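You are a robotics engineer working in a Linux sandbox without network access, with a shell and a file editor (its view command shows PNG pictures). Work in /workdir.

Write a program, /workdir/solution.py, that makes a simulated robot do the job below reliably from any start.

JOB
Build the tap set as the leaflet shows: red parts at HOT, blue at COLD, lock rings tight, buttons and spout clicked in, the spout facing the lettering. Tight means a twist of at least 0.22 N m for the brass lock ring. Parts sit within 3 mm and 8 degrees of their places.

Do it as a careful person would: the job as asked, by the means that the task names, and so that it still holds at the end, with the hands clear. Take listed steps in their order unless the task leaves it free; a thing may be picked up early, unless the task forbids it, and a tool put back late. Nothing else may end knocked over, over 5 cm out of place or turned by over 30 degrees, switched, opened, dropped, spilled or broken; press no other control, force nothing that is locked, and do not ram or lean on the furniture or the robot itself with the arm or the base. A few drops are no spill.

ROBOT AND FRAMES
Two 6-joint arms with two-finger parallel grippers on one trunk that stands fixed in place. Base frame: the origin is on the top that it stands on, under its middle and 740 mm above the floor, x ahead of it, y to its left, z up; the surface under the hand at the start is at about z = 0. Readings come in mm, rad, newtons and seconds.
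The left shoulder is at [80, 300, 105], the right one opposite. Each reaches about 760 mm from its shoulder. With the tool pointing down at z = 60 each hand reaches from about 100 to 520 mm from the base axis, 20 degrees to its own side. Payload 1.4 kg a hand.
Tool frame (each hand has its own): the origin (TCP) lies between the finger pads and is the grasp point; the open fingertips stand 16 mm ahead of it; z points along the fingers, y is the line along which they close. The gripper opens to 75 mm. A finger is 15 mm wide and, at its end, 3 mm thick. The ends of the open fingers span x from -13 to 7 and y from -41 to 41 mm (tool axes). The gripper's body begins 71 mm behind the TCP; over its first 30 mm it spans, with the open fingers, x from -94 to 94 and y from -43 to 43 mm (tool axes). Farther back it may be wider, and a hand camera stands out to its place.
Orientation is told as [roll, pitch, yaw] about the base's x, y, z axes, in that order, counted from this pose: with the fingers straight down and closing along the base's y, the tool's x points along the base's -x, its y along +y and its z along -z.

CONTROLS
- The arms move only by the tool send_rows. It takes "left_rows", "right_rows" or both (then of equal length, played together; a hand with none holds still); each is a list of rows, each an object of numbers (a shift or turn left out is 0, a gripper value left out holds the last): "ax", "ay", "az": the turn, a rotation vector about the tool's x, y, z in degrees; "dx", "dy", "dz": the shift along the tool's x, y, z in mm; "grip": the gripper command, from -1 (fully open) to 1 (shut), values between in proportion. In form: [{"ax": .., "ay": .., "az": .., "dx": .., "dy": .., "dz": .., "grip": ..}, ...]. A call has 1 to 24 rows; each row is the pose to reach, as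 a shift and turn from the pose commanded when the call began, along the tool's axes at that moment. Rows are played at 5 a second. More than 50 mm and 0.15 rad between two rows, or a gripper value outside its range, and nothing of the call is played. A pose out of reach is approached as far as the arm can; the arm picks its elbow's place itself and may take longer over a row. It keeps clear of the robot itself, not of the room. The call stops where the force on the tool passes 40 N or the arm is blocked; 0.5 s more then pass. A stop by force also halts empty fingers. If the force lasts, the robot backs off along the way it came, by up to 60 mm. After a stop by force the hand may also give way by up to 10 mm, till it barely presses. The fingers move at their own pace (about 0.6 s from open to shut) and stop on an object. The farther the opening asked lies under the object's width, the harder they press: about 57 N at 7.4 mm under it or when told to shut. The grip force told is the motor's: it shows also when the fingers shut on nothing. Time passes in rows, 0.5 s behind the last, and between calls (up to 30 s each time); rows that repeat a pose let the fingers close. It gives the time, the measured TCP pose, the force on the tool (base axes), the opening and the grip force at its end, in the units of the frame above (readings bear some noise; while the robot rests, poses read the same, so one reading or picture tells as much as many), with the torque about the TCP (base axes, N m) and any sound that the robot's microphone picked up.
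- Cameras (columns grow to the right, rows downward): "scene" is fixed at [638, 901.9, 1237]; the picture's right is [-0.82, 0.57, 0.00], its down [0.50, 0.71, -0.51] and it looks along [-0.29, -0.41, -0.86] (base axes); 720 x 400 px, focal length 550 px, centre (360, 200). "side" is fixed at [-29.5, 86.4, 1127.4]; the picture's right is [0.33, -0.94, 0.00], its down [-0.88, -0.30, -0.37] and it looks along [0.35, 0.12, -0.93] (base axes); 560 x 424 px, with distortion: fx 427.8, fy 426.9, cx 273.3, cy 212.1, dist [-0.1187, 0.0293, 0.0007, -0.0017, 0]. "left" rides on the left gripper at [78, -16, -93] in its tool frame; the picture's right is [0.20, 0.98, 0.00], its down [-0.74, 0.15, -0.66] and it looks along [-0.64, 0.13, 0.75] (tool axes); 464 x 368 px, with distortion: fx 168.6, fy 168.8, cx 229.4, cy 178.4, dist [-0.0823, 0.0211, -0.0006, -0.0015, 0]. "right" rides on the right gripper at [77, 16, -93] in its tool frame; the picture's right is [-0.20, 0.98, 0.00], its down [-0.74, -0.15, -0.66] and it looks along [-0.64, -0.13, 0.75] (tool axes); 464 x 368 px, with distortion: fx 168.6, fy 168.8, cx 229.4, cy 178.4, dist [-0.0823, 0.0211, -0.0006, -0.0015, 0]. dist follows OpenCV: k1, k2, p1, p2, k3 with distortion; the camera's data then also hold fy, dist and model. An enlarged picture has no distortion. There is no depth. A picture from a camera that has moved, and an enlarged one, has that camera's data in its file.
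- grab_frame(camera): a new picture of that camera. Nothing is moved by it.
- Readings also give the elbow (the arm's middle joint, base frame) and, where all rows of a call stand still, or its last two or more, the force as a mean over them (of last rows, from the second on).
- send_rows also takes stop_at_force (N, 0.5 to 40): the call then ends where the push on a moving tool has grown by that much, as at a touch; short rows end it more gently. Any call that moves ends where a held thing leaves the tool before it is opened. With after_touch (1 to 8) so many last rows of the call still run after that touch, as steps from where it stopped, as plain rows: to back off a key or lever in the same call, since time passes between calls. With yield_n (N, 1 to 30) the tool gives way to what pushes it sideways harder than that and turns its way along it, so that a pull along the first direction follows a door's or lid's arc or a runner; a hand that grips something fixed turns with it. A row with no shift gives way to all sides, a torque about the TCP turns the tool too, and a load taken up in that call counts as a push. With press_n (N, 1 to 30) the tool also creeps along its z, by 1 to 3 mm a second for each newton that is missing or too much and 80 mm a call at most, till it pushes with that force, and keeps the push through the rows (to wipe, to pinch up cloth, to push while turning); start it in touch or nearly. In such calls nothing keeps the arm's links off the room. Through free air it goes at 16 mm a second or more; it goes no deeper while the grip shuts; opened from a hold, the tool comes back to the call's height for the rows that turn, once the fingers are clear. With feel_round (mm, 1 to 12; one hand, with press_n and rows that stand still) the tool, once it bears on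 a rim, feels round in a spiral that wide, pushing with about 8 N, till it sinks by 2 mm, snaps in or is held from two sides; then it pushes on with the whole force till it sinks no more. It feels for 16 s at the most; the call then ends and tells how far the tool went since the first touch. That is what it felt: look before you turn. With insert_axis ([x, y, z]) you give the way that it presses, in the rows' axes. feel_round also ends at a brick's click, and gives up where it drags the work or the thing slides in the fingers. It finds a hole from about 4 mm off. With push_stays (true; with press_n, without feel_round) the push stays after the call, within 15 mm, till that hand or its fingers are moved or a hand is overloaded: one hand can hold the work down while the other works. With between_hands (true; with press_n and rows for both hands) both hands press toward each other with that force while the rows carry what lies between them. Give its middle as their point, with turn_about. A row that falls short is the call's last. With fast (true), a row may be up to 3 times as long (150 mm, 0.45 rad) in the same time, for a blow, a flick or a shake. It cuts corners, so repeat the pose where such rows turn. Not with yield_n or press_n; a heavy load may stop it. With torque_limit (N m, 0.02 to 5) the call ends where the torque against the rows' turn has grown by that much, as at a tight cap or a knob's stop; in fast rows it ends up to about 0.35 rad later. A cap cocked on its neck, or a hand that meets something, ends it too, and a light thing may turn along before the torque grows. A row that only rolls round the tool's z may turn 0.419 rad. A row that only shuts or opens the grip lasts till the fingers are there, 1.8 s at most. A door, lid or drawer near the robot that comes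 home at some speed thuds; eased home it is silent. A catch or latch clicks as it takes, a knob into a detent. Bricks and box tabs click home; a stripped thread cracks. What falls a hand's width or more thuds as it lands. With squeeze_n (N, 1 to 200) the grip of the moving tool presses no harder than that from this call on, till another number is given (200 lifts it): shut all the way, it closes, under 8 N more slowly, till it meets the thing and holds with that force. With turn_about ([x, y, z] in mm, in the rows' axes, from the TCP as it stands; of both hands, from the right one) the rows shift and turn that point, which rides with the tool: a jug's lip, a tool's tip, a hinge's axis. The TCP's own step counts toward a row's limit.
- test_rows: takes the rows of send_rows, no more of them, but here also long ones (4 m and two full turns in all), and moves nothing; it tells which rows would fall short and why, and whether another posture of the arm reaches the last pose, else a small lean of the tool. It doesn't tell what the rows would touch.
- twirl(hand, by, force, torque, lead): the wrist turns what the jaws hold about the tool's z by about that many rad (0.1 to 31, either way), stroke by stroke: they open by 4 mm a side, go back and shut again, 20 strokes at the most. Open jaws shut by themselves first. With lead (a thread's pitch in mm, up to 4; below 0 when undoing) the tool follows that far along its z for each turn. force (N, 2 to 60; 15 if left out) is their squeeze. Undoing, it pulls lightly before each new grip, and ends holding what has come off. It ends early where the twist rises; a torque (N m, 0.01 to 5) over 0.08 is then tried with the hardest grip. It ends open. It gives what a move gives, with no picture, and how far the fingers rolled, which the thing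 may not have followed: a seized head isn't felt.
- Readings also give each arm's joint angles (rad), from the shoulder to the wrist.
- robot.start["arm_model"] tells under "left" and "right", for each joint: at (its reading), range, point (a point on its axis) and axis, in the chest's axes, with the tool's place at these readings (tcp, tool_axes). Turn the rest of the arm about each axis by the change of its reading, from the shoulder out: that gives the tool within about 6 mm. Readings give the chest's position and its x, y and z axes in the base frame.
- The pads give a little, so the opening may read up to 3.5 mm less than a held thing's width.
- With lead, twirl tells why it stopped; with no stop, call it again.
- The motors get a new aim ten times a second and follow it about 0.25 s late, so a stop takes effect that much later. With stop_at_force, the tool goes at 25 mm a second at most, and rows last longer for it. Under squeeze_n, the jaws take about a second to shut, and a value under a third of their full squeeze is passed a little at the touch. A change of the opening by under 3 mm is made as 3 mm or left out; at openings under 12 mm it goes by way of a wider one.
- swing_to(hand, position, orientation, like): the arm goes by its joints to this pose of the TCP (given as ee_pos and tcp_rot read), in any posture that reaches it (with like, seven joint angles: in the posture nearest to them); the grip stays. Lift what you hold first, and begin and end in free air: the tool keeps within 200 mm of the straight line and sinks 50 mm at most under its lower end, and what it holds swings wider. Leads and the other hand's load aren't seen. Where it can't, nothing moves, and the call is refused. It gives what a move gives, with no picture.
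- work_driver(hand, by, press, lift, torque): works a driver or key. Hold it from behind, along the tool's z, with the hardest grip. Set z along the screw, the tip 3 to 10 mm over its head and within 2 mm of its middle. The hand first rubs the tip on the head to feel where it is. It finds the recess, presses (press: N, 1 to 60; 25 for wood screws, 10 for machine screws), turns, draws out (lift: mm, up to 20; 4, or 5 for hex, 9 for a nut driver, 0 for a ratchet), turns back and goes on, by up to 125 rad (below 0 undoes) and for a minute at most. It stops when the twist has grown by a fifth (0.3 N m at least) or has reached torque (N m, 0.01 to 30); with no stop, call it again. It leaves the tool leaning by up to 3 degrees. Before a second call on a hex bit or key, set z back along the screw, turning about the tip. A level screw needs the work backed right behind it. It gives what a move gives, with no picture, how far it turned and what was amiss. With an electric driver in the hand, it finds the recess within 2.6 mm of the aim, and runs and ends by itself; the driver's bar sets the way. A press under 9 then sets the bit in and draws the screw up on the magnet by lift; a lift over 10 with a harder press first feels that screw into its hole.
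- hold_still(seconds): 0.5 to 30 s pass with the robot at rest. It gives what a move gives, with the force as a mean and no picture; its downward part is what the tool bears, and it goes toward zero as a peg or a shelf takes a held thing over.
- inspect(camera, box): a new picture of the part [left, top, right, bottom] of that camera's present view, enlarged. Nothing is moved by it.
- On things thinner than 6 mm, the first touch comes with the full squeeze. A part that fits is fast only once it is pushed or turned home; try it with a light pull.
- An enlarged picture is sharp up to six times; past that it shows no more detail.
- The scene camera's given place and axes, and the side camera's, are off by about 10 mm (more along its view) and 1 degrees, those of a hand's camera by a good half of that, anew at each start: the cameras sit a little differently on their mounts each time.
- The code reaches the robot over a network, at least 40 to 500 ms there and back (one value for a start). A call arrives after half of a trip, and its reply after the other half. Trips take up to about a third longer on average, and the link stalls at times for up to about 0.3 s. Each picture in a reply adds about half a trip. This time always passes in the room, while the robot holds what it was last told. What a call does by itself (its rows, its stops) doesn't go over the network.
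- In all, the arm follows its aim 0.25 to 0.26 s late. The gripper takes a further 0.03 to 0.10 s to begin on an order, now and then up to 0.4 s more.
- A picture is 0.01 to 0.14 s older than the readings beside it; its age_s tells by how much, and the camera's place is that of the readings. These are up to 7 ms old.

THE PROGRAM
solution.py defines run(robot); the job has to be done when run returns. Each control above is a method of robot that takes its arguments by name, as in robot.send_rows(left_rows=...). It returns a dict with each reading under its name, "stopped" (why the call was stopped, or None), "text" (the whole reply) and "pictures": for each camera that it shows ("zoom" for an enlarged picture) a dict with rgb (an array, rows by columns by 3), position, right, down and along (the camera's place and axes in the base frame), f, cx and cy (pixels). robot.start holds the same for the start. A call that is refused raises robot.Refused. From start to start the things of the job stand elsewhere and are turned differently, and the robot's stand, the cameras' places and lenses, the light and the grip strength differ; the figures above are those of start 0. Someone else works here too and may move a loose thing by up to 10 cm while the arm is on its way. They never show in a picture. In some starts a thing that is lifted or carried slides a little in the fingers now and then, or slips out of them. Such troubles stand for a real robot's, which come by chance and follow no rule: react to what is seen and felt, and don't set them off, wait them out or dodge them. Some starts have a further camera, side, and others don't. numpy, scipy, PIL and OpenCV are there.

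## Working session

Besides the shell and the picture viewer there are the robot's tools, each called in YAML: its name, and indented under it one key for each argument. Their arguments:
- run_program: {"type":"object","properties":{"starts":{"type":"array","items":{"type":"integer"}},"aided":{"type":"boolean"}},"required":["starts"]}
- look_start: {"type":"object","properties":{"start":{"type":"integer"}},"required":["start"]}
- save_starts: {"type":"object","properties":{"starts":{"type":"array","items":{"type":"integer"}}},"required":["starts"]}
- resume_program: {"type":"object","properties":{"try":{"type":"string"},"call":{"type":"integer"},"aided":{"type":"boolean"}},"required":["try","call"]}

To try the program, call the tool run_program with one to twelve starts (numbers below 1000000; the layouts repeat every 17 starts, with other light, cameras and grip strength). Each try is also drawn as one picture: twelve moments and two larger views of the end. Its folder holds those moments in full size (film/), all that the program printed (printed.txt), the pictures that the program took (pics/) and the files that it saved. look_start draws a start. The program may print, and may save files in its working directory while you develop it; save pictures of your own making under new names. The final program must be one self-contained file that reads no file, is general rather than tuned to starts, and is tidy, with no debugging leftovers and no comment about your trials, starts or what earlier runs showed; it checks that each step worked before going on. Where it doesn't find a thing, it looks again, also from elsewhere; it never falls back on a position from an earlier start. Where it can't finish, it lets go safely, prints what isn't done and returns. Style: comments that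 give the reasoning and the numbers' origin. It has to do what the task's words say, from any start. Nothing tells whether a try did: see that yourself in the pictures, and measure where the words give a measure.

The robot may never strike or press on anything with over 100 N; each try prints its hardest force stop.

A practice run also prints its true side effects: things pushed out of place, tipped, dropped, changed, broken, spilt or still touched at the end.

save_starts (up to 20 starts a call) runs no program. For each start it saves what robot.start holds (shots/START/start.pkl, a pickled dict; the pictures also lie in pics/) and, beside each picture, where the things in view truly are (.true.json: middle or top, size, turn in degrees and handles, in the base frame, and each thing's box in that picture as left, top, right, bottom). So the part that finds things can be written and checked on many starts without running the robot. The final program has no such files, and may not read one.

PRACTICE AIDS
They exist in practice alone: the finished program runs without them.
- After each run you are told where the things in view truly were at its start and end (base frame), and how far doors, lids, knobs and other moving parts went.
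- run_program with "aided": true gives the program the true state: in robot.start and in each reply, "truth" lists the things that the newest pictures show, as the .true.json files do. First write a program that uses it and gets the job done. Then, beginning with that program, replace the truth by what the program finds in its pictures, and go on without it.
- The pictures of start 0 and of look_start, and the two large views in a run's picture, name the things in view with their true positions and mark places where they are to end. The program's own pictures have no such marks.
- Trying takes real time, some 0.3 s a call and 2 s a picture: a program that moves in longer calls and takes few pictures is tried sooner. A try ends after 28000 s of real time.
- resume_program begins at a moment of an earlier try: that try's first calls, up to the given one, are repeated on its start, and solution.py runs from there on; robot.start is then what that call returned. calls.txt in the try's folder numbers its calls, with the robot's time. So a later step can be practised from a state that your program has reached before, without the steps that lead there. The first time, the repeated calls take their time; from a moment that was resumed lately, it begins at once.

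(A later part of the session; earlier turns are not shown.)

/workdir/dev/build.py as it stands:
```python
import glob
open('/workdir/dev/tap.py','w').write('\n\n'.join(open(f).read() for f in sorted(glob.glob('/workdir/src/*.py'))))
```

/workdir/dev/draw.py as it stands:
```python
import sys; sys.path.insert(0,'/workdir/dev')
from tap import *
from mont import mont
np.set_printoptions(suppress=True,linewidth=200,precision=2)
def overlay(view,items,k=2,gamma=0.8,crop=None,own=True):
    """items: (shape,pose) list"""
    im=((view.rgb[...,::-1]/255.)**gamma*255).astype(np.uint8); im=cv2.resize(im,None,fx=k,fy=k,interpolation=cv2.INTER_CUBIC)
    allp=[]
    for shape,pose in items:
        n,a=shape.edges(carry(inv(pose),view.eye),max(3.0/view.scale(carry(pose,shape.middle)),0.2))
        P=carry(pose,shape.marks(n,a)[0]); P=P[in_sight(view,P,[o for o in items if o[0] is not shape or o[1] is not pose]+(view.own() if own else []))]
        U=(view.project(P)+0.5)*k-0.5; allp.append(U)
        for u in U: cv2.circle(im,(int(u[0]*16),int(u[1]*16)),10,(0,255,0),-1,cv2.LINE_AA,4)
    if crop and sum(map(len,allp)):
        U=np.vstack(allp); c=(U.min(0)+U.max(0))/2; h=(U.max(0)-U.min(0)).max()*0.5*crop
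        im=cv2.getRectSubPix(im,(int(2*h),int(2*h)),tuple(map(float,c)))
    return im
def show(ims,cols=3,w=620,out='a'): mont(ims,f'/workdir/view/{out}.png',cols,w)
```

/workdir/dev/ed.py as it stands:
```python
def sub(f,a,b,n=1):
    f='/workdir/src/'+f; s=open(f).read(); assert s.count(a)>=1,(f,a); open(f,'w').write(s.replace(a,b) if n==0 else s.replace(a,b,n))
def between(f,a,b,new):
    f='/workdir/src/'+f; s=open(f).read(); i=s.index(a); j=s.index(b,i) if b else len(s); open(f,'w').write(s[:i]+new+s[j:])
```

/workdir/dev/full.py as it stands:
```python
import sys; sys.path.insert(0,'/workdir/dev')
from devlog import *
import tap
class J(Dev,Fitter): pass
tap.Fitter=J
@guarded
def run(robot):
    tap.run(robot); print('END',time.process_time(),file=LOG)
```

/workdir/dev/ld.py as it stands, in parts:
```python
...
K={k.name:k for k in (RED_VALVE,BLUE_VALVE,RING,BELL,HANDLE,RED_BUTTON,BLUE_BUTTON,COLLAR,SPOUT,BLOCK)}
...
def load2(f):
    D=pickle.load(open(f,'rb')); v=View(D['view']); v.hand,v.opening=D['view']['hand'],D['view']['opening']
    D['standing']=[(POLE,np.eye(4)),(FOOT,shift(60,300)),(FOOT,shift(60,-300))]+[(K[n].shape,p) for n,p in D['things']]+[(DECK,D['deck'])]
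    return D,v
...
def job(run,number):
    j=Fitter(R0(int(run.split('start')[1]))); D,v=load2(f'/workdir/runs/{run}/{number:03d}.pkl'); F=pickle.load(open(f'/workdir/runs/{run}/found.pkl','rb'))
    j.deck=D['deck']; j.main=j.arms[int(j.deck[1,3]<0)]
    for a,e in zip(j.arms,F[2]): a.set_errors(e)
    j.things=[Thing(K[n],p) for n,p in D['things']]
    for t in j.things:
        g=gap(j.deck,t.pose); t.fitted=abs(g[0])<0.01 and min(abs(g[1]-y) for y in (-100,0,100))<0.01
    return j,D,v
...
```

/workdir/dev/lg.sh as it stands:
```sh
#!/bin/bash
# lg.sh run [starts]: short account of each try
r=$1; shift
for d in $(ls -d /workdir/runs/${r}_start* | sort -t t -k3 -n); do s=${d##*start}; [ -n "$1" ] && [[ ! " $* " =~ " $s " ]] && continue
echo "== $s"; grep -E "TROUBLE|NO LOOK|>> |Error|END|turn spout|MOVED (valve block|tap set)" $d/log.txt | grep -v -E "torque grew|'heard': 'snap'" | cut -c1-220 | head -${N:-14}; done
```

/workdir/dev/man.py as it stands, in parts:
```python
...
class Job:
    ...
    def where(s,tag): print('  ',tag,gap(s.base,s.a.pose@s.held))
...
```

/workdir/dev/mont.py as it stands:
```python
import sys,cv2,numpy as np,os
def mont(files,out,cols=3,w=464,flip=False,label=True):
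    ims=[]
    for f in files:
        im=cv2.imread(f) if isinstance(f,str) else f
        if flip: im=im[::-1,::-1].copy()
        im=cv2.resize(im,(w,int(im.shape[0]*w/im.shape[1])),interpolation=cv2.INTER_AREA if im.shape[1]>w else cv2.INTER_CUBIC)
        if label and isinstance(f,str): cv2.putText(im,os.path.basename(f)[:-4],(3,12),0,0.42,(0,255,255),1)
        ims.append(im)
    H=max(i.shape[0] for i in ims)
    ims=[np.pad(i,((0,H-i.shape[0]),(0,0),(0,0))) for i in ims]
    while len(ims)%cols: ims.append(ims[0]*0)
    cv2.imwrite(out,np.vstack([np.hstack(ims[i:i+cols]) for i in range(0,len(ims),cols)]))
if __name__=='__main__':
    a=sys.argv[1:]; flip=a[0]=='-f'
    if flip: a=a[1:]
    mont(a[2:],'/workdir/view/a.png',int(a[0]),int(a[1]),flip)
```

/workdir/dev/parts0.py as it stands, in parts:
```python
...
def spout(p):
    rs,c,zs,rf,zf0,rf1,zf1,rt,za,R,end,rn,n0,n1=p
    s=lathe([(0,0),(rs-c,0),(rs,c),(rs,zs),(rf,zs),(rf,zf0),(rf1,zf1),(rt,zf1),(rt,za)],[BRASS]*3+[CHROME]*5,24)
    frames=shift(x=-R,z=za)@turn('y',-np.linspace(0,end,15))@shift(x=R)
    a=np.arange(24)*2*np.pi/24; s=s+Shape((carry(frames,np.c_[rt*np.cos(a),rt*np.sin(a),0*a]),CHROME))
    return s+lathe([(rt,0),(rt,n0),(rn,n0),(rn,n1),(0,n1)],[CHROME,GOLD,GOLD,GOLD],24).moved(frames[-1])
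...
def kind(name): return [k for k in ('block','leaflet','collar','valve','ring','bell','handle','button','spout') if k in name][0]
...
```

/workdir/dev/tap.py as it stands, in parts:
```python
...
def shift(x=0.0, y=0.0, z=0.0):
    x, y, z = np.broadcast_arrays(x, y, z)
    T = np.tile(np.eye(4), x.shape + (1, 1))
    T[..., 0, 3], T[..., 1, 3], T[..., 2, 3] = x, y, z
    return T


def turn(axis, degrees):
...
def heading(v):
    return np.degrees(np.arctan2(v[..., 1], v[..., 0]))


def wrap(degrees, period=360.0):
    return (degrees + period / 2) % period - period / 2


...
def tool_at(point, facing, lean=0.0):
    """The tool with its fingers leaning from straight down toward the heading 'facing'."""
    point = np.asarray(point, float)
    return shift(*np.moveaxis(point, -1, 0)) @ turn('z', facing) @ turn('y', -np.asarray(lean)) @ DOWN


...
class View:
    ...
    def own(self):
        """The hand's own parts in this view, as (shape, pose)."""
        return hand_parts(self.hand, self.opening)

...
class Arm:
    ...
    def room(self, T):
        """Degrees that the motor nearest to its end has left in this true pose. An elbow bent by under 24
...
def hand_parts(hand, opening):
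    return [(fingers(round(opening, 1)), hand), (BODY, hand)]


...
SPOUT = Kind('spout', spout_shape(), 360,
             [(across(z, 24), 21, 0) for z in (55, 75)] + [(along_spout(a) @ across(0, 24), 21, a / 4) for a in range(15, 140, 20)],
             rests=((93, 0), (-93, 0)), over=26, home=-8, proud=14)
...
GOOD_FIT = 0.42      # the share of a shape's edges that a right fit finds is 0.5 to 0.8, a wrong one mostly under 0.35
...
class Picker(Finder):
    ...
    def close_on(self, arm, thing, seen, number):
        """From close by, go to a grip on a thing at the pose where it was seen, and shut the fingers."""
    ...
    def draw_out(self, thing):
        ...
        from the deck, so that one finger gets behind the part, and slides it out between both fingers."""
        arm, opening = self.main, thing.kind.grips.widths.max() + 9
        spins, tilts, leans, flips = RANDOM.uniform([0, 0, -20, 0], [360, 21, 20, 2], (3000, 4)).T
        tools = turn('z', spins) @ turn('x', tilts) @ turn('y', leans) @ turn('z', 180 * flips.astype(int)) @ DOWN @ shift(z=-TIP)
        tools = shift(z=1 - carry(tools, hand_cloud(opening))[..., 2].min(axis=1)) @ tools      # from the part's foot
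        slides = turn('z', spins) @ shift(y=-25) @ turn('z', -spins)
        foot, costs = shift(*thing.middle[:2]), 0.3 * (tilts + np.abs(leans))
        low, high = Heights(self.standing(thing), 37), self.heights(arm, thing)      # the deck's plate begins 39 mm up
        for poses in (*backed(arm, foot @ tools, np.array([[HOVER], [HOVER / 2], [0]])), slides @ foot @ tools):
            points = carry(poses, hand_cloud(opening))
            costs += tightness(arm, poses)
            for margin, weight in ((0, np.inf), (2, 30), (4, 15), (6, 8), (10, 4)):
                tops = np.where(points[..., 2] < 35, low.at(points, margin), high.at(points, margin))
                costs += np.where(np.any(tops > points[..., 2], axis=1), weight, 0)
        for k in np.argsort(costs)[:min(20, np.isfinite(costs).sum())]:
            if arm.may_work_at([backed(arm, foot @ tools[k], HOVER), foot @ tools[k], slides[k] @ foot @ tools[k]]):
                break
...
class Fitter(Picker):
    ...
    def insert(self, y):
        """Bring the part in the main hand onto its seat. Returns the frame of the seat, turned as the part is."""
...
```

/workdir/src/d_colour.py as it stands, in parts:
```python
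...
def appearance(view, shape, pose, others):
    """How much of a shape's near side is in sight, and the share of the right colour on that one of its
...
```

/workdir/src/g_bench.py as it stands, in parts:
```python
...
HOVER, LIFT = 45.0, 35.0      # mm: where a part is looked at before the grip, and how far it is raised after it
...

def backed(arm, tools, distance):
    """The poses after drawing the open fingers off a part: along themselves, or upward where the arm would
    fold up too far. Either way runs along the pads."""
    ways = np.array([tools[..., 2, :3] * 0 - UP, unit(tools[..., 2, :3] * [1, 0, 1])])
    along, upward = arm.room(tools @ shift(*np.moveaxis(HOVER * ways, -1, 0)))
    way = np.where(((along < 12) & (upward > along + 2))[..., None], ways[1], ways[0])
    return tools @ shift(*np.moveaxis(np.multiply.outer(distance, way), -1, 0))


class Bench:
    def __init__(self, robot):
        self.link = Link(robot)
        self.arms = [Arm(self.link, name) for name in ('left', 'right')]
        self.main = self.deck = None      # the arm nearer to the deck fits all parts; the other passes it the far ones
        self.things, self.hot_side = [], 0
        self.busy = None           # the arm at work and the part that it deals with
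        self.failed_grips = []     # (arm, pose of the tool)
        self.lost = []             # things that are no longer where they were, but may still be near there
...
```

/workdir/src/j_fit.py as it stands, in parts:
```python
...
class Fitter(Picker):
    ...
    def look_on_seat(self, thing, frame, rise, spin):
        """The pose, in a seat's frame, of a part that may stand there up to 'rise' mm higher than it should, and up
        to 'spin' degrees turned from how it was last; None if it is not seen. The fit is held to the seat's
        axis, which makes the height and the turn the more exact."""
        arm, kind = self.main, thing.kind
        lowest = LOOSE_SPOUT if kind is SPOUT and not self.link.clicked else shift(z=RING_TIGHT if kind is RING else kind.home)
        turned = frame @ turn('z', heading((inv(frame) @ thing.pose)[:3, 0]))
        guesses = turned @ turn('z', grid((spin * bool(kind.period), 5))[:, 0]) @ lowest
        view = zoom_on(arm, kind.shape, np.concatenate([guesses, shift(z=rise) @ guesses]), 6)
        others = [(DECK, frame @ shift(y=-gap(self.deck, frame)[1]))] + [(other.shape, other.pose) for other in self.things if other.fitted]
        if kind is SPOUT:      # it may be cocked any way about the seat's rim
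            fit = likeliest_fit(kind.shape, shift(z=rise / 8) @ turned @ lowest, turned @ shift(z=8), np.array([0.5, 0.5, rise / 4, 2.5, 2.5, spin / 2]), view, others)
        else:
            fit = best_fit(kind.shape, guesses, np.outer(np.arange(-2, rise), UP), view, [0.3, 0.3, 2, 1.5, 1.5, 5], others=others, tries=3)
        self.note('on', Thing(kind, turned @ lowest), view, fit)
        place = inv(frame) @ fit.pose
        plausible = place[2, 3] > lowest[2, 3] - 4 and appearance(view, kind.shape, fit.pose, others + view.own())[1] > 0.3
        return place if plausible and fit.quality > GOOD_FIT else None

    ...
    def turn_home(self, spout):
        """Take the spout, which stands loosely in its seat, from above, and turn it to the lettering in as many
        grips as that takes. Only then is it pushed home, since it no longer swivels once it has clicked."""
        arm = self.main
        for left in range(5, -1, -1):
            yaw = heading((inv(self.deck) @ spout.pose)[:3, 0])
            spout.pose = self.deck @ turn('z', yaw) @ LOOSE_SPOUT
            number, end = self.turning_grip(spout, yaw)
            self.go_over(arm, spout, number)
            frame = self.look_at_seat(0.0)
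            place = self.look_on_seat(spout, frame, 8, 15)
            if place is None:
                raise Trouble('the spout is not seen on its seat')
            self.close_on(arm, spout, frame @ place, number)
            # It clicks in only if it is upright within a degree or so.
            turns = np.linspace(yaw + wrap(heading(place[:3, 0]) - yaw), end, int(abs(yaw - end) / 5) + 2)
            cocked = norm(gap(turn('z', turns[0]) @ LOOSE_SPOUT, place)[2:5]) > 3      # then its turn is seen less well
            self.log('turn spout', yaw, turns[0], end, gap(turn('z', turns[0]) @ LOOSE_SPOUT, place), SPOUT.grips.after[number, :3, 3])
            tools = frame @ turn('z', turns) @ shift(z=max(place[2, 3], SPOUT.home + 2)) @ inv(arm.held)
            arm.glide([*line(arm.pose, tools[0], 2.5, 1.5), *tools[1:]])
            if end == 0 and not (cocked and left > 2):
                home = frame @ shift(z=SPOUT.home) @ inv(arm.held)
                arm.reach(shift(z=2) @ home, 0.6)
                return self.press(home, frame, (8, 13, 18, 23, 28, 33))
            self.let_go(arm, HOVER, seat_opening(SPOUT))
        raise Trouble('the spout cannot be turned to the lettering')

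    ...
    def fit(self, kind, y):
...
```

```bash
cd /workdir; sed -i 's/np.array(\[\[HOVER\], \[HOVER \/ 2\], \[0\]\])/HOVER * np.array([1, 0.5, 0.2, 0])/' src/i_work.py; python3 dev/build.py; grep -c "0.5, 0.2, 0" dev/tap.py
```

```text
1
```

resume_program:
  try: "036_start11"
  call: 745
  aided: true

```text
start 11: the program ran to its end; ended at 1159 s after 88 calls; force stops 0; side effects: none; picture: runs/039_start11/film.png
truly, at the start (base frame, mm): red valve middle [133.0, -234.0, 38.0], turned -38.0 degrees; silver bell cover middle [183.0, -586.0, 19.0], turned -167.0 degrees; gold cross handle middle [502.0, -705.0, 11.0], turned 87.0 degrees; blue valve middle [191.0, -16.0, 38.0], turned -179.0 degrees; silver bell cover middle [522.0, -559.0, 19.0], turned 139.0 degrees; gold cross handle middle [135.0, -414.0, 11.0], turned 25.0 degrees; gold spout collar middle [205.0, 70.0, 7.0], turned -13.0 degrees; brass lock ring middle [111.0, 47.0, 8.0], turned 85.0 degrees; red button middle [175.0, -174.0, 6.0], turned 10.0 degrees; brass lock ring middle [356.0, 40.0, 8.0], turned 118.0 degrees; blue button middle [268.0, -322.0, 6.0], turned -102.0 degrees; silver spout middle [441.0, -70.0, 27.0], turned 10.0 degrees; tap set leaflet middle [623.0, -239.0, 133.0], turned -90.0 degrees; valve block middle [356.0, -66.0, 13.0], turned -95.0 degrees
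truly, at the end (base frame, mm): silver bell cover middle [338.0, -400.0, 75.0], turned -172.0 degrees; gold cross handle middle [339.0, -400.0, 105.0], turned 90.0 degrees; silver bell cover middle [339.0, -200.0, 75.0], turned 175.0 degrees; gold cross handle middle [339.0, -200.0, 105.0], turned -90.0 degrees; gold spout collar middle [205.0, 70.0, 7.0], turned -13.0 degrees; red button middle [339.0, -200.0, 122.0], turned 34.0 degrees; blue button middle [339.0, -400.0, 122.0], turned -141.0 degrees; silver spout middle [441.0, -70.0, 27.0], turned 10.0 degrees; tap set leaflet middle [623.0, -239.0, 133.0], turned -90.0 degrees; valve block middle [356.0, -66.0, 13.0], turned -95.0 degrees
```

```bash
cd /workdir; cut -c1-200 runs/039_start11/log.txt | head -50
```

```text
1084 STEP blue button -100.00
1084 costs inf inf
1084 draw out 49.22 270.07 20.61 0.10
1100 #1 seen blue button 0.77 [ 0.05 -1.05  1.74 -0.22 -0.08  0.99]
1110 at [ 0.25 -0.76 -0.34  0.06  0.13  0.03]
1112 shut 16.70
1114 MOVED blue button [ 269. -322.    6.] -> [ 246. -321.    7.] yaw -102.0 -103.0 tilt 5 since 1112
1116 MOVED blue button [ 246. -321.    7.] -> [ 246. -321.    6.] yaw -103.0 -103.0 tilt 0 since 1115
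1119 costs 63.62 inf
1119 grip right blue button [ 243.72 -320.34    6.28] lean 0.23 opening 33.00
1128 #2 seen blue button 0.74 [ 2.94  0.13  1.95 -0.18 -0.08 -6.16]
1136 #3 held blue button 0.76 [ 0.03 -0.6   0.7  -0.29  0.04  0.67] [ 1.01 -0.03 19.76]
1142 #4 held blue button 0.73 [-0.01 -0.13  0.08 -0.25  0.05  0.65] [ 1.14 -0.03 19.68]
1142 #5 seat seat 0.60 [-0.33 -0.02 -0.03 -0.01  0.09 -0.08]
1151 low [ 0.24 -0.01 60.17  0.07 -0.1   0.04]
1153 press 6 [-0.9  0.9  5. ] [ 0.13 -0.04 59.79  0.13  0.01  0.03]
1154 >> send_rows {'heard': 'snap'}
1154 press 10 [0.4 0.4 8. ] [ 0.18  0.25 58.5   0.01  0.13  0.03]
1158 #6 seat seat 0.63 [-0.5  -0.25  0.04 -0.07  0.19 -0.15]
1158 #7 on blue button 0.76 [ 0.08 -0.62  1.01 -2.    0.7   0.27]
1158 confirm [ 0.08 -0.62  1.01 -2.    0.7   0.38]
```

```bash
cd /workdir; N=24 dev/lg.sh 036 0 4 10 14 | cut -c1-190; grep -E "MOVED" runs/036_start{0,4,10,14}/log.txt | cut -c10-190 | head -30; tail -qn1 runs/036_start*/calls.txt
```

```text
== 0
 713 >> send_rows {'left hand out of reach, approached as far as the arm can': "row 1 (row 1: the arm would meet the robot's body; short by 5.0 mm and 0.017 rad)"}
 725 >> send_rows {'stopped': 'stopped in row 6 (left hand): the held thing left the tool; the commanded pose is now the measured one'}
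 726 TROUBLE the left arm stopped: stopped in row 6 (left hand): the held thing left the tool; the commanded pose is now the measured one
 812 >> send_rows {'stopped': 'stopped in row 4 (left hand): the held thing left the tool; the commanded pose is now the measured one'}
 813 TROUBLE the left arm stopped: stopped in row 4 (left hand): the held thing left the tool; the commanded pose is now the measured one
1228 TROUBLE the spout is not seen on its seat
1254 TROUBLE the spout is not seen on its seat
1283 turn spout 145.89 145.98 35.01 [-1.05 -0.68  0.79 -1.1   0.36  0.  ] [ -5.25   3.92 108.49]
1315 turn spout 34.46 39.50 0.00 [ 0.65 -0.87 -0.56  0.2  -0.72  0.  ] [-0.39  0.   77.97]
END 132.154109557
== 4
 767 TROUBLE the bell cover sits too badly in the fingers to be fitted
1188 TROUBLE the fingers met something on their way to the spout
1221 turn spout -94.69 -93.67 -23.67 [ 0.83  0.05  0.34  1.31 -0.55  0.01] [-29.76  -1.39 122.47]
1246 turn spout -23.90 -22.94 0.00 [ 1.16  0.81  1.23  0.76 -0.92  0.01] [-2.12  0.   94.82]
END 119.078571566
== 10
 961 TROUBLE the bell cover is not where it was
1396 turn spout 109.62 118.59 0.00 [ 1.64  1.07  0.63  0.05 -1.67  0.  ] [-0.39  0.   77.97]
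END 132.802356179
== 14
1353 turn spout -40.02 -38.31 0.00 [ 1.29  0.12 -1.04 -0.44 -0.69 -0.  ] [-0.39  0.   77.97]
END 151.725631727
start0/log.txt:1034 MOVED red button [118. 378.   6.] -> [118. 402.   7.] yaw 78.0 77.0 tilt 0 since 1032
start0/log.txt:1219 MOVED silver spout [298. 163. 117.] -> [298. 160. 115.] yaw 11.0 12.0 tilt 4 since 1218
start0/log.txt:1221 MOVED silver spout [298. 160. 115.] -> [316. 172. 117.] yaw 12.0 40.0 tilt 3 since 1219
start0/log.txt:1223 MOVED silver spout [316. 172. 117.] -> [316. 177. 119.] yaw 40.0 44.0 tilt 4 since 1221
start0/log.txt:1228 MOVED silver spout [316. 177. 119.] -> [323. 177. 115.] yaw 44.0 56.0 tilt 4 since 1223
start0/log.txt:1283 MOVED silver spout [323. 177. 115.] -> [325. 181. 115.] yaw 56.0 61.0 tilt 3 since 1282
start0/log.txt:1292 MOVED silver spout [261. 175. 117.] -> [258. 174. 115.] yaw -51.0 -51.0 tilt 4 since 1291
start4/log.txt: 210 MOVED red valve [378. 172.  38.] -> [376. 173.  38.] yaw -134.0 -134.0 tilt 1 since 209
start4/log.txt:1134 MOVED silver spout [ 137. -549.   14.] -> [ 137. -553.   15.] yaw -85.0 -126.0 tilt 94 since 1132
start4/log.txt:1165 MOVED silver spout [ 327. -265.  117.] -> [ 325. -262.  115.] yaw -160.0 -160.0 tilt 4 since 1164
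start4/log.txt:1167 MOVED silver spout [ 325. -262.  115.] -> [ 344. -262.  120.] yaw -160.0 180.0 tilt 5 since 1165
start4/log.txt:1175 MOVED silver spout [ 345. -263.  121.] -> [ 343. -259.  115.] yaw 180.0 175.0 tilt 4 since 1169
start4/log.txt:1188 MOVED silver spout [ 343. -259.  115.] -> [ 340. -259.  115.] yaw 175.0 177.0 tilt 4 since 1186
start4/log.txt:1228 MOVED silver spout [ 306. -286.  118.] -> [ 301. -285.  115.] yaw -112.0 -113.0 tilt 4 since 1227
start10/log.txt: 296 MOVED red valve [317. 261.  38.] -> [319. 262.  39.] yaw 4.0 5.0 tilt 1 since 295
start10/log.txt:1341 MOVED silver spout [390.  81.  28.] -> [391.  83.  28.] yaw -127.0 -125.0 tilt 92 since 1340
start10/log.txt:1372 MOVED silver spout [ 352. -235.  117.] -> [ 352. -239.  115.] yaw 20.0 20.0 tilt 4 since 1371
start10/log.txt:1374 MOVED silver spout [ 352. -239.  115.] -> [ 355. -237.  116.] yaw 20.0 19.0 tilt 4 since 1372
start10/log.txt:1376 MOVED silver spout [ 355. -237.  116.] -> [ 356. -234.  117.] yaw 19.0 21.0 tilt 4 since 1374
start10/log.txt:1382 MOVED silver spout [ 356. -234.  117.] -> [ 358. -237.  115.] yaw 21.0 28.0 tilt 4 since 1376
start14/log.txt: 312 MOVED blue valve [227. 195.  38.] -> [225. 194.  38.] yaw 139.0 141.0 tilt 0 since 311
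start14/log.txt: 404 MOVED brass lock ring [371. 217.   8.] -> [369. 215.   8.] yaw 81.0 80.0 tilt 0 since 403
start14/log.txt: 668 MOVED brass lock ring [208. 269.   8.] -> [206. 268.   8.] yaw -139.0 -140.0 tilt 1 since 667
start14/log.txt:1303 MOVED silver spout [425.  47.  18.] -> [425.  49.  19.] yaw -49.0 -48.0 tilt 69 since 1302
start14/log.txt:1332 MOVED silver spout [ 310. -177.  117.] -> [ 307. -174.  115.] yaw -130.0 -129.0 tilt 4 since 1330
1270 1342.8 s send_rows
938 1429.0 s send_rows
879 1253.1 s send_rows
946 1381.6 s send_rows
461 574.1 s send_rows
865 1280.4 s send_rows
```

```bash
cd /workdir; awk '$1>=1170 && $1<=1285' runs/036_start0/log.txt | cut -c1-170; awk '$1>=1214 && $1<=1232' runs/036_start0/moves.txt | cut -c1-190
```

```text
1170 #132 seat seat 0.68 [-0.78 -0.21 -0.12  0.03  0.11 -0.12]
1170 #133 on collar 0.79 [ 0.24  0.55  0.27 -0.14  0.29  0.56]
1170 confirm [ 0.24  0.55  0.27 -0.14  0.29  0.56]
1170 STEP spout 0.00
1170 costs 99.00 inf
1170 grip left spout [401.71 414.97  14.97] lean 12.17 opening 37
1178 #134 seen spout 0.58 [ 2.72 -3.82  0.85 -0.13 -0.31 -0.6 ]
1188 #135 held spout 0.56 [ 0.06  1.24  2.7  -0.09  0.88 -0.72] [52.56  0.06  8.31]
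1202 #136 held spout 0.59 [ 0.06 -0.26  0.03 -0.01  0.01 -0.11] [52.5   0.12  8.56]
1202 #137 seat seat 0.64 [ 0.04 -0.33 -0.9  -0.29  0.14  0.94]
1210 low [ 0.85 -0.2  13.19 -0.36 -0.55  0.42]
1217 low [ 0.58  0.33 -4.73  0.01 -0.88 -0.12]
1219 MOVED silver spout [298. 163. 117.] -> [298. 160. 115.] yaw 11.0 12.0 tilt 4 since 1218
1221 MOVED silver spout [298. 160. 115.] -> [316. 172. 117.] yaw 12.0 40.0 tilt 3 since 1219
1221 grip left spout [297.27 160.   112.6 ] lean 25.75 opening 37
1223 MOVED silver spout [316. 172. 117.] -> [316. 177. 119.] yaw 40.0 44.0 tilt 4 since 1221
1228 MOVED silver spout [316. 177. 119.] -> [323. 177. 115.] yaw 44.0 56.0 tilt 4 since 1223
1228 #138 seat seat 0.64 [ 0.47 -0.55  0.75 -0.07  0.26 -0.28]
1228 #139 on spout 0.34 [-0.27 -0.47  5.5  -3.47  2.13 -2.49]
1228 TROUBLE the spout is not seen on its seat
1246 #140 seat seat 0.56 [ 0.28  0.59 -2.28  0.06  0.28  0.15]
1246 #141 on spout 0.52 [-1.51 -2.32  1.03  3.16 -1.4  45.13]
1246 STEP spout 0.00
1246 grip left spout [323.14 177.39 112.6 ] lean 3.90 opening 37
1254 #142 seat seat 0.64 [ 0.18 -0.03  0.63 -0.02  0.41 -0.26]
1254 #143 on spout 0.57 [-0.51  0.2  -0.04 -0.6   0.52  0.15]
1254 TROUBLE the spout is not seen on its seat
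1267 #144 seat seat 0.60 [-0.62  0.09  0.09  0.08  0.21 -0.12]
1267 #145 on spout 0.52 [-2.83 -0.7   0.63 -0.07 -1.15 -0.22]
1267 STEP spout 0.00
1267 grip left spout [323.1  177.33 112.6 ] lean 45.04 opening 37
1274 #146 seat seat 0.61 [ 0.06 -1.15 -0.5   0.02  0.21 -0.23]
1274 #147 on spout 0.53 [-1.05 -0.68  0.79 -1.1   0.36 -0.15]
1283 MOVED silver spout [323. 177. 115.] -> [325. 181. 115.] yaw 56.0 61.0 tilt 3 since 1282
1283 turn spout 145.89 145.98 35.01 [-1.05 -0.68  0.79 -1.1   0.36  0.  ] [ -5.25   3.92 108.49]
1214 l glide wiggle 21 at [287.2 198.2 112.7] q [-61. -41. 151.   8. -68. -27.] cmd-read [-0.02 -0.73 -0.34 -0.19 -0.55  0.72] F [ 2.5 -0.9 -2.4]
1216 l glide lower 3 at [287.6 197.9 104.1] q [-61. -39. 153.   3. -69. -27.] cmd-read [ 0.09 -0.28  0.28 -1.72 -0.45 -0.01] F [-0.1  0.5  1.4]
1217 l glide lower 3 at [287.8 198.2 103.8] q [-61. -39. 154.   1. -70. -26.] cmd-read [ 0.31  0.11  0.15 -0.69  0.25 -0.96] F [-4.4 -0.2  0.3]
1218 l glide let_go 2 at [287.8 198.1 104. ] q [-61. -38. 154.   0. -70. -26.] cmd-read [ 0.17 -0.45 -0.86 -0.54 -0.32 -0.53] F [-1.6  2.1 -2. ]
1221 l glide let_go 6 at [288.7 197.3 152.4] q [-61. -45. 144.  15. -70. -26.] cmd-read [-0.2  -0.08 -1.18  0.19 -0.75 -0.67] F [ 1.   0.7 -2.7]
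1228 l follow route 20 at [272.5 167.5 217.8] q [-49.  -8.  80.  94. -21.  14.] cmd-read [-0.08  0.57 -0.28  0.58 -0.44  0.03] F [-0.6  0.3 -0.8]
```

```bash
cd /workdir; awk '$1>=1120 && $1<=1222' runs/036_start4/log.txt | cut -c1-170; awk '$1>=1162 && $1<=1190' runs/036_start4/moves.txt | cut -c1-190
```

```text
1120 #134 seen spout 0.58 [ 0.78 -3.4  -0.2  -0.8  -0.1  -0.26]
1134 MOVED silver spout [ 137. -549.   14.] -> [ 137. -553.   15.] yaw -85.0 -126.0 tilt 94 since 1132
1136 #135 held spout 0.54 [-6.82 -0.57  1.45 -0.03  5.55  3.04] [73.7   6.82 13.11]
1149 #136 held spout 0.60 [ 0.05 -2.45  0.03 -1.32 -0.01 -0.2 ] [73.99  6.64 10.68]
1149 #137 seat seat 0.67 [-2.5   0.73  0.1  -0.1   0.03  0.34]
1163 low [-0.23 -0.33 -4.46 -0.15  0.17 -0.08]
1165 MOVED silver spout [ 327. -265.  117.] -> [ 325. -262.  115.] yaw -160.0 -160.0 tilt 4 since 1164
1167 MOVED silver spout [ 325. -262.  115.] -> [ 344. -262.  120.] yaw -160.0 180.0 tilt 5 since 1165
1167 grip right spout [ 323.62 -260.9   112.6 ] lean 21.75 opening 37
1175 MOVED silver spout [ 345. -263.  121.] -> [ 343. -259.  115.] yaw 180.0 175.0 tilt 4 since 1169
1176 #138 seat seat 0.49 [-1.05  0.48  1.59  0.06  0.01 -0.27]
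1176 #139 on spout 0.67 [  0.74  -1.37   0.03  -3.16  -1.1  -24.89]
1188 MOVED silver spout [ 343. -259.  115.] -> [ 340. -259.  115.] yaw 175.0 177.0 tilt 4 since 1186
1188 TROUBLE the fingers met something on their way to the spout
1198 #140 seat seat 0.62 [-0.91  0.02  1.91  0.16  0.33 -0.31]
1198 #141 on spout 0.58 [  0.52   0.14  -2.92  -0.51  -0.29 -25.15]
1198 STEP spout 0.00
1198 grip right spout [ 340.99 -258.64  112.6 ] lean 30.69 opening 37
1205 #142 seat seat 0.55 [-1.24  0.36  1.26  0.08  0.17 -0.17]
1205 #143 on spout 0.70 [ 0.83  0.07  0.34  1.37 -0.54  0.87]
1221 turn spout -94.69 -93.67 -23.67 [ 0.83  0.05  0.34  1.31 -0.55  0.01] [-29.76  -1.39 122.47]
1162 r glide lower 3 at [ 331.6 -298.8  126.8] q [-20. -39. 156. -13. -38.  -7.] cmd-read [ 0.17  0.27  0.51 -0.98  0.27  0.21] F [-1.7  0.2  1.9]
1163 r glide lower 3 at [ 331.6 -298.7  126.9] q [-20. -39. 156. -14. -38.  -7.] cmd-read [ 0.1   0.68  0.58 -1.31  0.16  0.22] F [ 0.2 -0.6  2.8]
1164 r glide let_go 2 at [ 330.8 -298.9  127.1] q [-20. -40. 156. -14. -38.  -7.] cmd-read [ 0.27 -0.17 -0.66 -1.61  0.17  0.29] F [-1.7  1.  -2.4]
1167 r glide let_go 6 at [ 328.5 -293.8  177. ] q [-18. -48. 147.   3. -37.  -7.] cmd-read [ 0.55 -0.25 -0.63 -1.51  0.91  0.45] F [-1.2 -0.8 -2.3]
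1176 r play aim 2 at [ 323.1 -273.8  207.4] q [  3. -13.  86.  94.  12. 100.] cmd-read [-0.09  0.4   0.34 -0.59  0.3  -0.05] F [0.9 0.3 1.7]
1176 r follow route 23 at [ 323.1 -273.8  207.4] q [  3. -13.  86.  94.  12. 100.] cmd-read [-0.09  0.4   0.34 -0.59  0.3  -0.05] F [0.9 0.3 1.7]
1184 r settle close_on 8 at [ 330.1 -273.1  194.1] q [  8.  -5.  81. 101.  20. 117.] cmd-read [ 0.11  0.07 -0.07  0.06  0.12  0.1 ] F [-0.1 -0.2  0.2]
1186 r settle close_on 8 at [ 328.6 -273.2  190.4] q [  8.  -5.  81. 101.  20. 117.] cmd-read [-0.01  0.03 -0.16 -0.18 -0.01  0.23] F [-1.2  0.5 -1.4]
1188 r glide reach 6 at [ 329.1 -281.9  156.3] q [  7.  -4.  88.  96.  20. 117.] cmd-read [-0.07  0.53  0.33  0.27 -0.48  0.05] F [0.4 1.1 1.9]
```

```bash
cd /workdir; cat src/d_colour.py; cat > /tmp/a.py <<'E'
import sys; sys.path.insert(0,'/workdir/dev')
from ld import *
import glob
for f in sorted(glob.glob('/workdir/runs/03[46]_start*/*_on.jpg')):
    D,v=load2(f[:-7]+'.pkl')
    others=[(DECK,D['deck'])]+[(K[n].shape,p) for n,p in D['things'] if norm(gap(D['deck'],p)[0])<0.01 and norm(p[:3,3]-D['guess'][:3,3])>9]
    a=appearance(v,K[D['name']].shape,D['pose'],others+hand_parts(v.hand,v.opening))
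    if a[1]<0.6 or D['name']=='spout': print(f[14:-7],D['name'],round(D['q'],2),np.round(a,2))
E
python3 /tmp/a.py; python3 dev/mont.py 3 500 runs/036_start0/{139,141,143,145,147}_on.jpg runs/036_start4/139_on.jpg
```

```text
# ----------------------------------------------------------------------------------------------
# Colours
# ----------------------------------------------------------------------------------------------

def tones(view):
    """Warmth (red against blue), greenness and lightness of each pixel. As logarithms, shade has no
    effect on the first two."""
    if not hasattr(view, 'tones'):
        r, g, b = np.moveaxis(np.log(cv2.GaussianBlur(view.rgb.astype(np.float32), (0, 0), 0.8) + 8), -1, 0)
        view.tones = np.stack([r - b, g - (r + b) / 2, (r + g + b) / 3], axis=-1)
    return view.tones


def coloured(view, material):
    """The pixels that may show this material. Warmth and greenness are about 1.0 and -0.4 for red, -0.8
    and -0.1 for blue, 0.8 and 0.2 for brass, 0.4 and 0.14 for gold, and near 0 for the table and chrome."""
    warm, green, _ = np.moveaxis(tones(view), -1, 0)
    if material == RED:
        return (warm > 0.35) & (green < -0.14)
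    if material == BLUE:
        return warm < -0.45
    if material in (BRASS, GOLD):
        return (warm > 0.22) & (green > 0.12 * warm)
    return (warm > 0.3) & (np.abs(green) < 0.15) if material == WOOD else np.abs(warm) < 0.35


def appearance(view, shape, pose, others):
    """How much of a shape's near side is in sight, and the share of the right colour on that one of its
    materials which has the least."""
    points, faces = shape.scatter(900)
    eye, materials = carry(inv(pose), view.eye), shape.materials[faces]
    near = (np.sum(unit(eye - points) * shape.normals[faces], axis=1) > 0.3) & ~shape.hides(eye, points)
    points = carry(pose, points)
    seen = near & in_sight(view, points, others)
    pixels = view.project(points)
    picks = [(m, seen & (materials == m)) for m in set(materials) - {DARK}]
    shares = [look_up(view, coloured(view, m), pixels[pick]).mean() for m, pick in picks if pick.sum() > 4]
    return seen.sum() / near.sum(), min(shares, default=0.0)


def blobs(view, mask, z):
    """The patches of a mask: their middles (base frame) if they lie at height z, and their widths in mm."""
    count, labels, stats, middles = cv2.connectedComponentsWithStats(mask.astype(np.uint8))
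    keep = (stats[:, cv2.CC_STAT_AREA] >= 6) & (np.arange(count) > 0)
    if not keep.any():
        return np.zeros((0, 3)), np.zeros(0)
    places = view.at_height(middles[keep], z)
    depth = (places - view.eye) @ view.pose[:3, 2]
    # Toward the picture's rim a pixel covers less of a thing than at its centre.
    areas = stats[keep, cv2.CC_STAT_AREA] * (depth / view.focal[0]) ** 2 * depth / norm(places - view.eye, axis=1)
    return places, np.sqrt(areas * 4 / np.pi)
034_start13/151 spout 0.58 [1.   0.96]
034_start16/143 spout 0.62 [0.96 0.96]
034_start4/157 spout 0.33 [0.92 0.03]
034_start4/159 spout 0.51 [0.95 0.92]
034_start4/162 spout 0.37 [0.95 0.  ]
034_start4/164 spout 0.54 [0.97 1.  ]
034_start4/167 spout 0.34 [0.95 0.42]
034_start4/169 spout 0.42 [0.94 0.  ]
034_start4/171 spout 0.36 [0.96 0.38]
034_start9/162 spout 0.6 [0.97 0.96]
036_start0/139 spout 0.34 [0.94 0.  ]
036_start0/141 spout 0.52 [0.94 0.64]
036_start0/143 spout 0.57 [0.99 0.  ]
036_start0/145 spout 0.52 [0.95 0.76]
036_start0/147 spout 0.53 [0.95 0.71]
036_start0/150 spout 0.63 [0.98 0.45]
036_start0/152 spout 0.52 [0.93 1.  ]
036_start10/195 spout 0.63 [0.99 0.93]
036_start10/197 spout 0.66 [0.92 0.99]
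036_start14/183 spout 0.62 [0.99 0.96]
036_start14/185 spout 0.65 [1.   0.99]
036_start4/139 spout 0.67 [0.99 0.96]
036_start4/141 spout 0.58 [0.89 0.99]
036_start4/143 spout 0.7 [0.98 0.96]
036_start4/145 spout 0.7 [1.   0.99]
036_start4/147 spout 0.6 [1.   0.95]
036_start4/149 spout 0.67 [1.   0.96]
```

View /workdir/view/a.png

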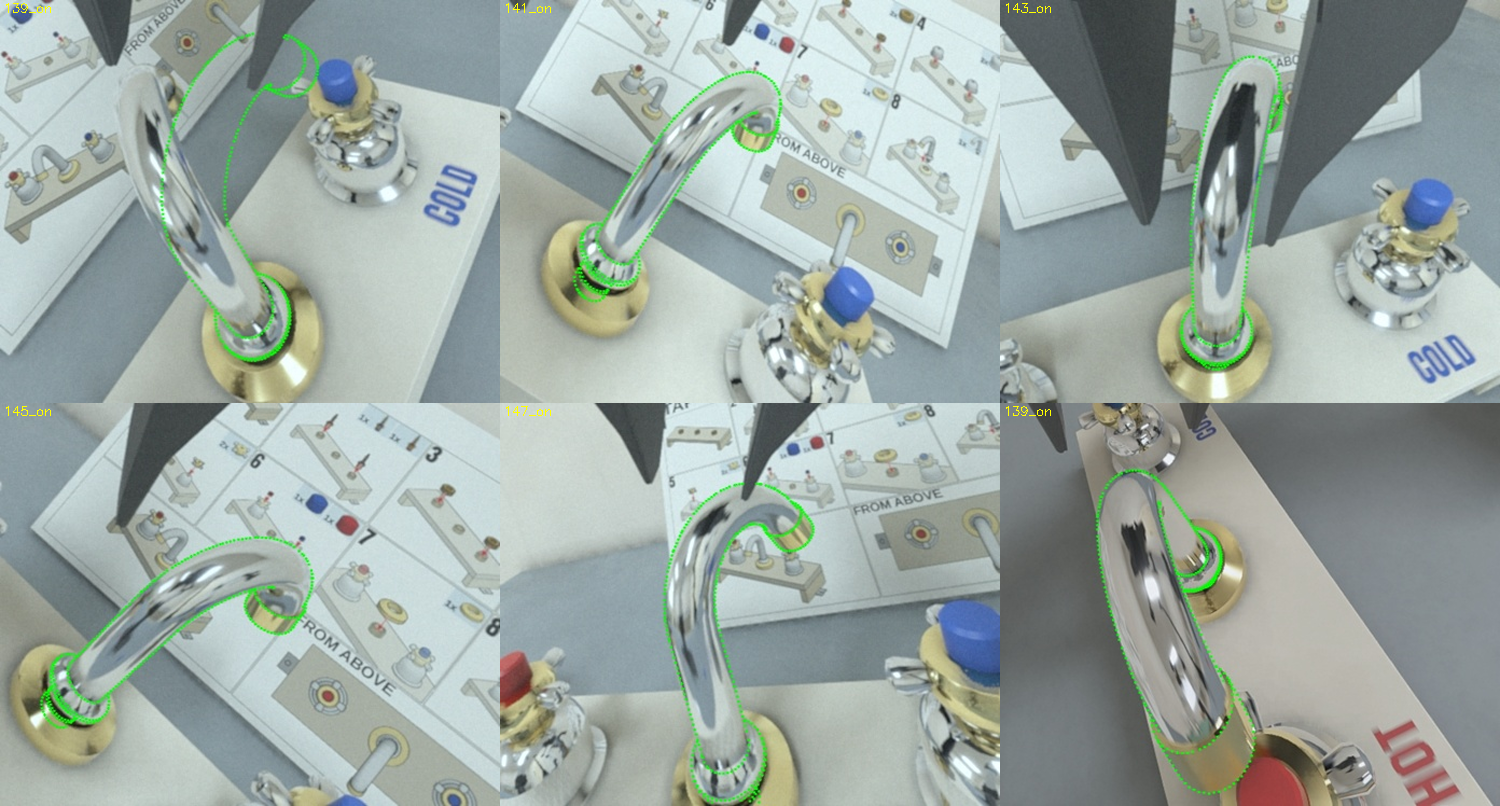

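```bash
cd /workdir; awk '$1>=680 && $1<=900' runs/036_start0/log.txt | grep -v -E "scan|seed|try" | cut -c1-170; echo; awk '$1>=725 && $1<=830' runs/036_start4/log.txt | grep -v -E "scan|seed|try" | cut -c1-170
```

```text
 712 #82 seen bell cover 0.64 [-0.63  0.02  3.36  0.12 -0.02  0.3 ]
 713 >> send_rows {'left hand out of reach, approached as far as the arm can': "row 1 (row 1: the arm would meet the robot's body; short by 5.0 mm and 0.017 rad)"}
 721 #83 held bell cover 0.61 [-0.15 -2.21 -0.7  -0.12  0.17 -0.82] [-9.37  0.61 26.3 ]
 725 >> send_rows {'stopped': 'stopped in row 6 (left hand): the held thing left the tool; the commanded pose is now the measured one'}
 726 TROUBLE the left arm stopped: stopped in row 6 (left hand): the held thing left the tool; the commanded pose is now the measured one
 736 FOUND bell cover [177.47 185.65  19.96]
 736 STEP bell cover 100.00
 736 costs 18.05 inf
 736 grip left bell cover [177.47 185.65  19.96] lean 2.06 opening 61.00
 745 #87 seen bell cover 0.58 [-1.56 -0.74  0.13 -1.52  0.87 -0.57]
 758 #88 held bell cover 0.58 [-0.05  0.54  1.78 -0.45 -1.57  1.46] [-0.71  0.52 20.52]
 768 #89 held bell cover 0.59 [-0.05  0.04 -0.1   0.11  0.22 -0.41] [-0.66  0.54 20.62]
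 768 #90 seat seat 0.65 [-0.2  -0.54  0.47  0.14  0.28 -0.18]
 789 low [-0.14  0.07  0.47  0.1  -0.15  0.07]
 793 #91 seat seat 0.65 [-0.52 -0.09  0.4   0.11  0.26 -0.12]
 793 #92 on bell cover 0.63 [-0.37  0.04  0.83  0.02 -0.37  0.85]
 793 confirm [-0.37  0.04  0.83  0.02 -0.37  0.86]
 793 STEP bell cover -100.00
 793 costs 30.94 inf
 793 grip left bell cover [316.07 -89.14  19.85] lean 13.20 opening 61.00
 800 #93 seen bell cover 0.61 [-1.06 -1.88 -3.94 -0.52  0.93  0.95]
 808 #94 held bell cover 0.63 [ 1.02  0.17  0.7  -1.23 -1.48 -2.48] [ 4.35  0.97 20.35]
 812 >> send_rows {'stopped': 'stopped in row 4 (left hand): the held thing left the tool; the commanded pose is now the measured one'}
 813 TROUBLE the left arm stopped: stopped in row 4 (left hand): the held thing left the tool; the commanded pose is now the measured one
 824 FOUND bell cover [390.01 -52.01  19.13]
 824 STEP bell cover -100.00
 824 costs 33.15 inf
 824 grip left bell cover [390.01 -52.01  19.13] lean 15.25 opening 61.00
 831 #98 seen bell cover 0.58 [-0.42 -0.41 -2.34 -0.31  0.11  2.2 ]
 839 #99 held bell cover 0.62 [ 0.88  0.17  0.03  0.44  0.33 -1.19] [ 5.12  0.78 20.95]
 848 #100 held bell cover 0.63 [-0.57  0.53  0.3  -0.24 -0.21  1.04] [ 5.78  0.69 20.46]
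 848 #101 seat seat 0.64 [-0.18 -0.2  -0.29 -0.    0.15 -0.  ]
 866 low [-0.34  0.21  0.44  0.04  0.01  0.05]
 870 #102 seat seat 0.68 [-0.68  0.08  0.06 -0.06  0.11 -0.01]
 870 #103 on bell cover 0.62 [-0.3   0.52  0.83 -0.71 -0.5  -1.96]
 870 confirm [-0.3   0.52  0.83 -0.71 -0.5  -2.  ]
 870 STEP cross handle 100.00
 870 costs 10.64 inf
 870 grip left cross handle [225.08 -69.92  11.48] lean 1.01 opening 73.00
 876 #104 seen cross handle 0.56 [ 1.96  1.54  1.05 -0.17 -1.04  0.26]
 888 #105 held cross handle 0.54 [-2.43 -0.73 -0.54 -0.73  1.06  0.45] [-2.45  0.73 18.83]
 900 #106 held cross handle 0.58 [ 0.54  0.43  0.49  0.93 -0.45 -0.09] [-1.9   0.29 18.35]
 900 #107 seat seat 0.65 [ 0.2   0.09  0.34  0.05  0.23 -0.14]

 745 low [-0.45  0.45  0.39  0.08  0.1  -0.01]
 749 #89 seat seat 0.70 [-1.12  0.45 -0.3   0.16  0.24 -0.1 ]
 749 #90 on bell cover 0.66 [ 0.39 -0.1   0.91 -0.24 -0.44 -1.47]
 749 confirm [ 0.39 -0.09  0.91 -0.24 -0.44 -1.3 ]
 749 STEP bell cover -100.00
 749 costs 75.29 inf
 749 grip right bell cover [ 149.38 -505.49   19.09] lean 0.19 opening 61.00
 757 #91 seen bell cover 0.55 [ 0.33  0.74  3.09 -0.81  1.06 -0.4 ]
 767 #92 held bell cover 0.61 [-0.31  0.26 -0.47  0.94  0.11 -1.  ] [-0.11 -0.21 22.47]
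 767 TROUBLE the bell cover sits too badly in the fingers to be fitted
 772 #93 held bell cover 0.65 [-0.01  0.04  0.29 -0.3  -0.05  0.22] [-0.07 -0.21 22.18]
 777 #94 held bell cover 0.63 [-0.01  0.03  0.04 -0.12 -0.01  1.86] [-0.05 -0.2  22.14]
 787 STEP bell cover -100.00
 787 costs 23.48 inf
 787 grip right bell cover [ 167.21 -609.51   19.2 ] lean 7.83 opening 61.00
 792 #95 seen bell cover 0.64 [ 0.57 -0.29  0.59  0.1   1.89  1.48]
 801 #96 held bell cover 0.63 [-0.7   0.21  1.2  -0.87 -0.73 -0.53] [ 2.98 -0.29 20.76]
 810 #97 held bell cover 0.66 [-0.06  0.13  0.99 -1.11 -1.09 -0.76] [ 2.99 -0.23 19.76]
 810 #98 seat seat 0.67 [-0.78 -0.02 -1.26 -0.03  0.27 -0.11]
```

```bash
cd /workdir; cat > /tmp/e.py <<'E'
import sys; sys.path.insert(0,'/workdir/dev')
from ed import *
between('g_bench.py','def backed(','class Bench','''def backed(arm, tools, distance):
    """The poses after drawing the open fingers off a part: along themselves, or more upward where the arm would
    fold up too far. That is by 40 degrees at most, the slope of a finger's back, which else would hook the spout."""
    slopes = np.multiply.outer([0, 1], np.clip(np.degrees(np.arctan2(tools[..., 2, 0], -tools[..., 2, 2])), -40, 40))
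    along, upward = arm.room(tools @ turn('y', -slopes) @ shift(z=-HOVER) @ turn('y', slopes))
    slope = np.where((along < 12) & (upward > along + 2), slopes[1], 0)
    return tools @ turn('y', -slope) @ shift(z=-np.multiply.outer(distance, np.ones_like(slope))) @ turn('y', slope)


''')
sub('j_fit.py','''        plausible = place[2, 3] > lowest[2, 3] - 4 and appearance(view, kind.shape, fit.pose, others + view.own())[1] > 0.3
        return place if plausible and fit.quality > GOOD_FIT else None''','''        # The spout's outline is like nothing else; the round parts are told from what is under them by their colour.
        right = kind is SPOUT or appearance(view, kind.shape, fit.pose, others + view.own())[1] > 0.3
        return place if right and fit.quality > GOOD_FIT and place[2, 3] > lowest[2, 3] - 4 else None''')
sub('j_fit.py','''            self.close_on(arm, spout, frame @ place, number)
''','''            if abs(wrap(heading(place[:3, 0]) - yaw)) > 10:      # it has swivelled, so the grip needs thinking over
                spout.pose = frame @ place
                continue
            self.close_on(arm, spout, frame @ place, number)
''')
sub('j_fit.py','for left in range(5, -1, -1):','for left in range(7, -1, -1):')
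sub('j_fit.py','cocked and left > 2','cocked and left > 4')
sub('j_fit.py','self.look_on_seat(spout, frame, 8, 15)','self.look_on_seat(spout, frame, 8, 20)')
E
python3 /tmp/e.py; python3 dev/build.py; cat > /tmp/a.py <<'E'
import sys; sys.path.insert(0,'/workdir/dev')
from ld import *
j,D,v=job('036_start11',148); arm=j.main
for lean in (10,30,50,70):
    T=tool_at([250,-300,30],0,lean); print(lean,arm.room(T).round(),(backed(arm,T,45.)[:3,3]-T[:3,3]).round(),backed(arm,np.array([T,T,T]),np.array([1,2.])).shape,backed(arm,T,np.array([1,2.])).shape)
E
python3 /tmp/a.py; cp dev/full.py solution.py
```

```text
10 21.0 [-8.  0. 44.] (2, 3, 4, 4) (2, 4, 4)
30 -2.0 [ 0.  0. 45.] (2, 3, 4, 4) (2, 4, 4)
50 -13.0 [-8.  0. 44.] (2, 3, 4, 4) (2, 4, 4)
70 -28.0 [-22.   0.  39.] (2, 3, 4, 4) (2, 4, 4)
```

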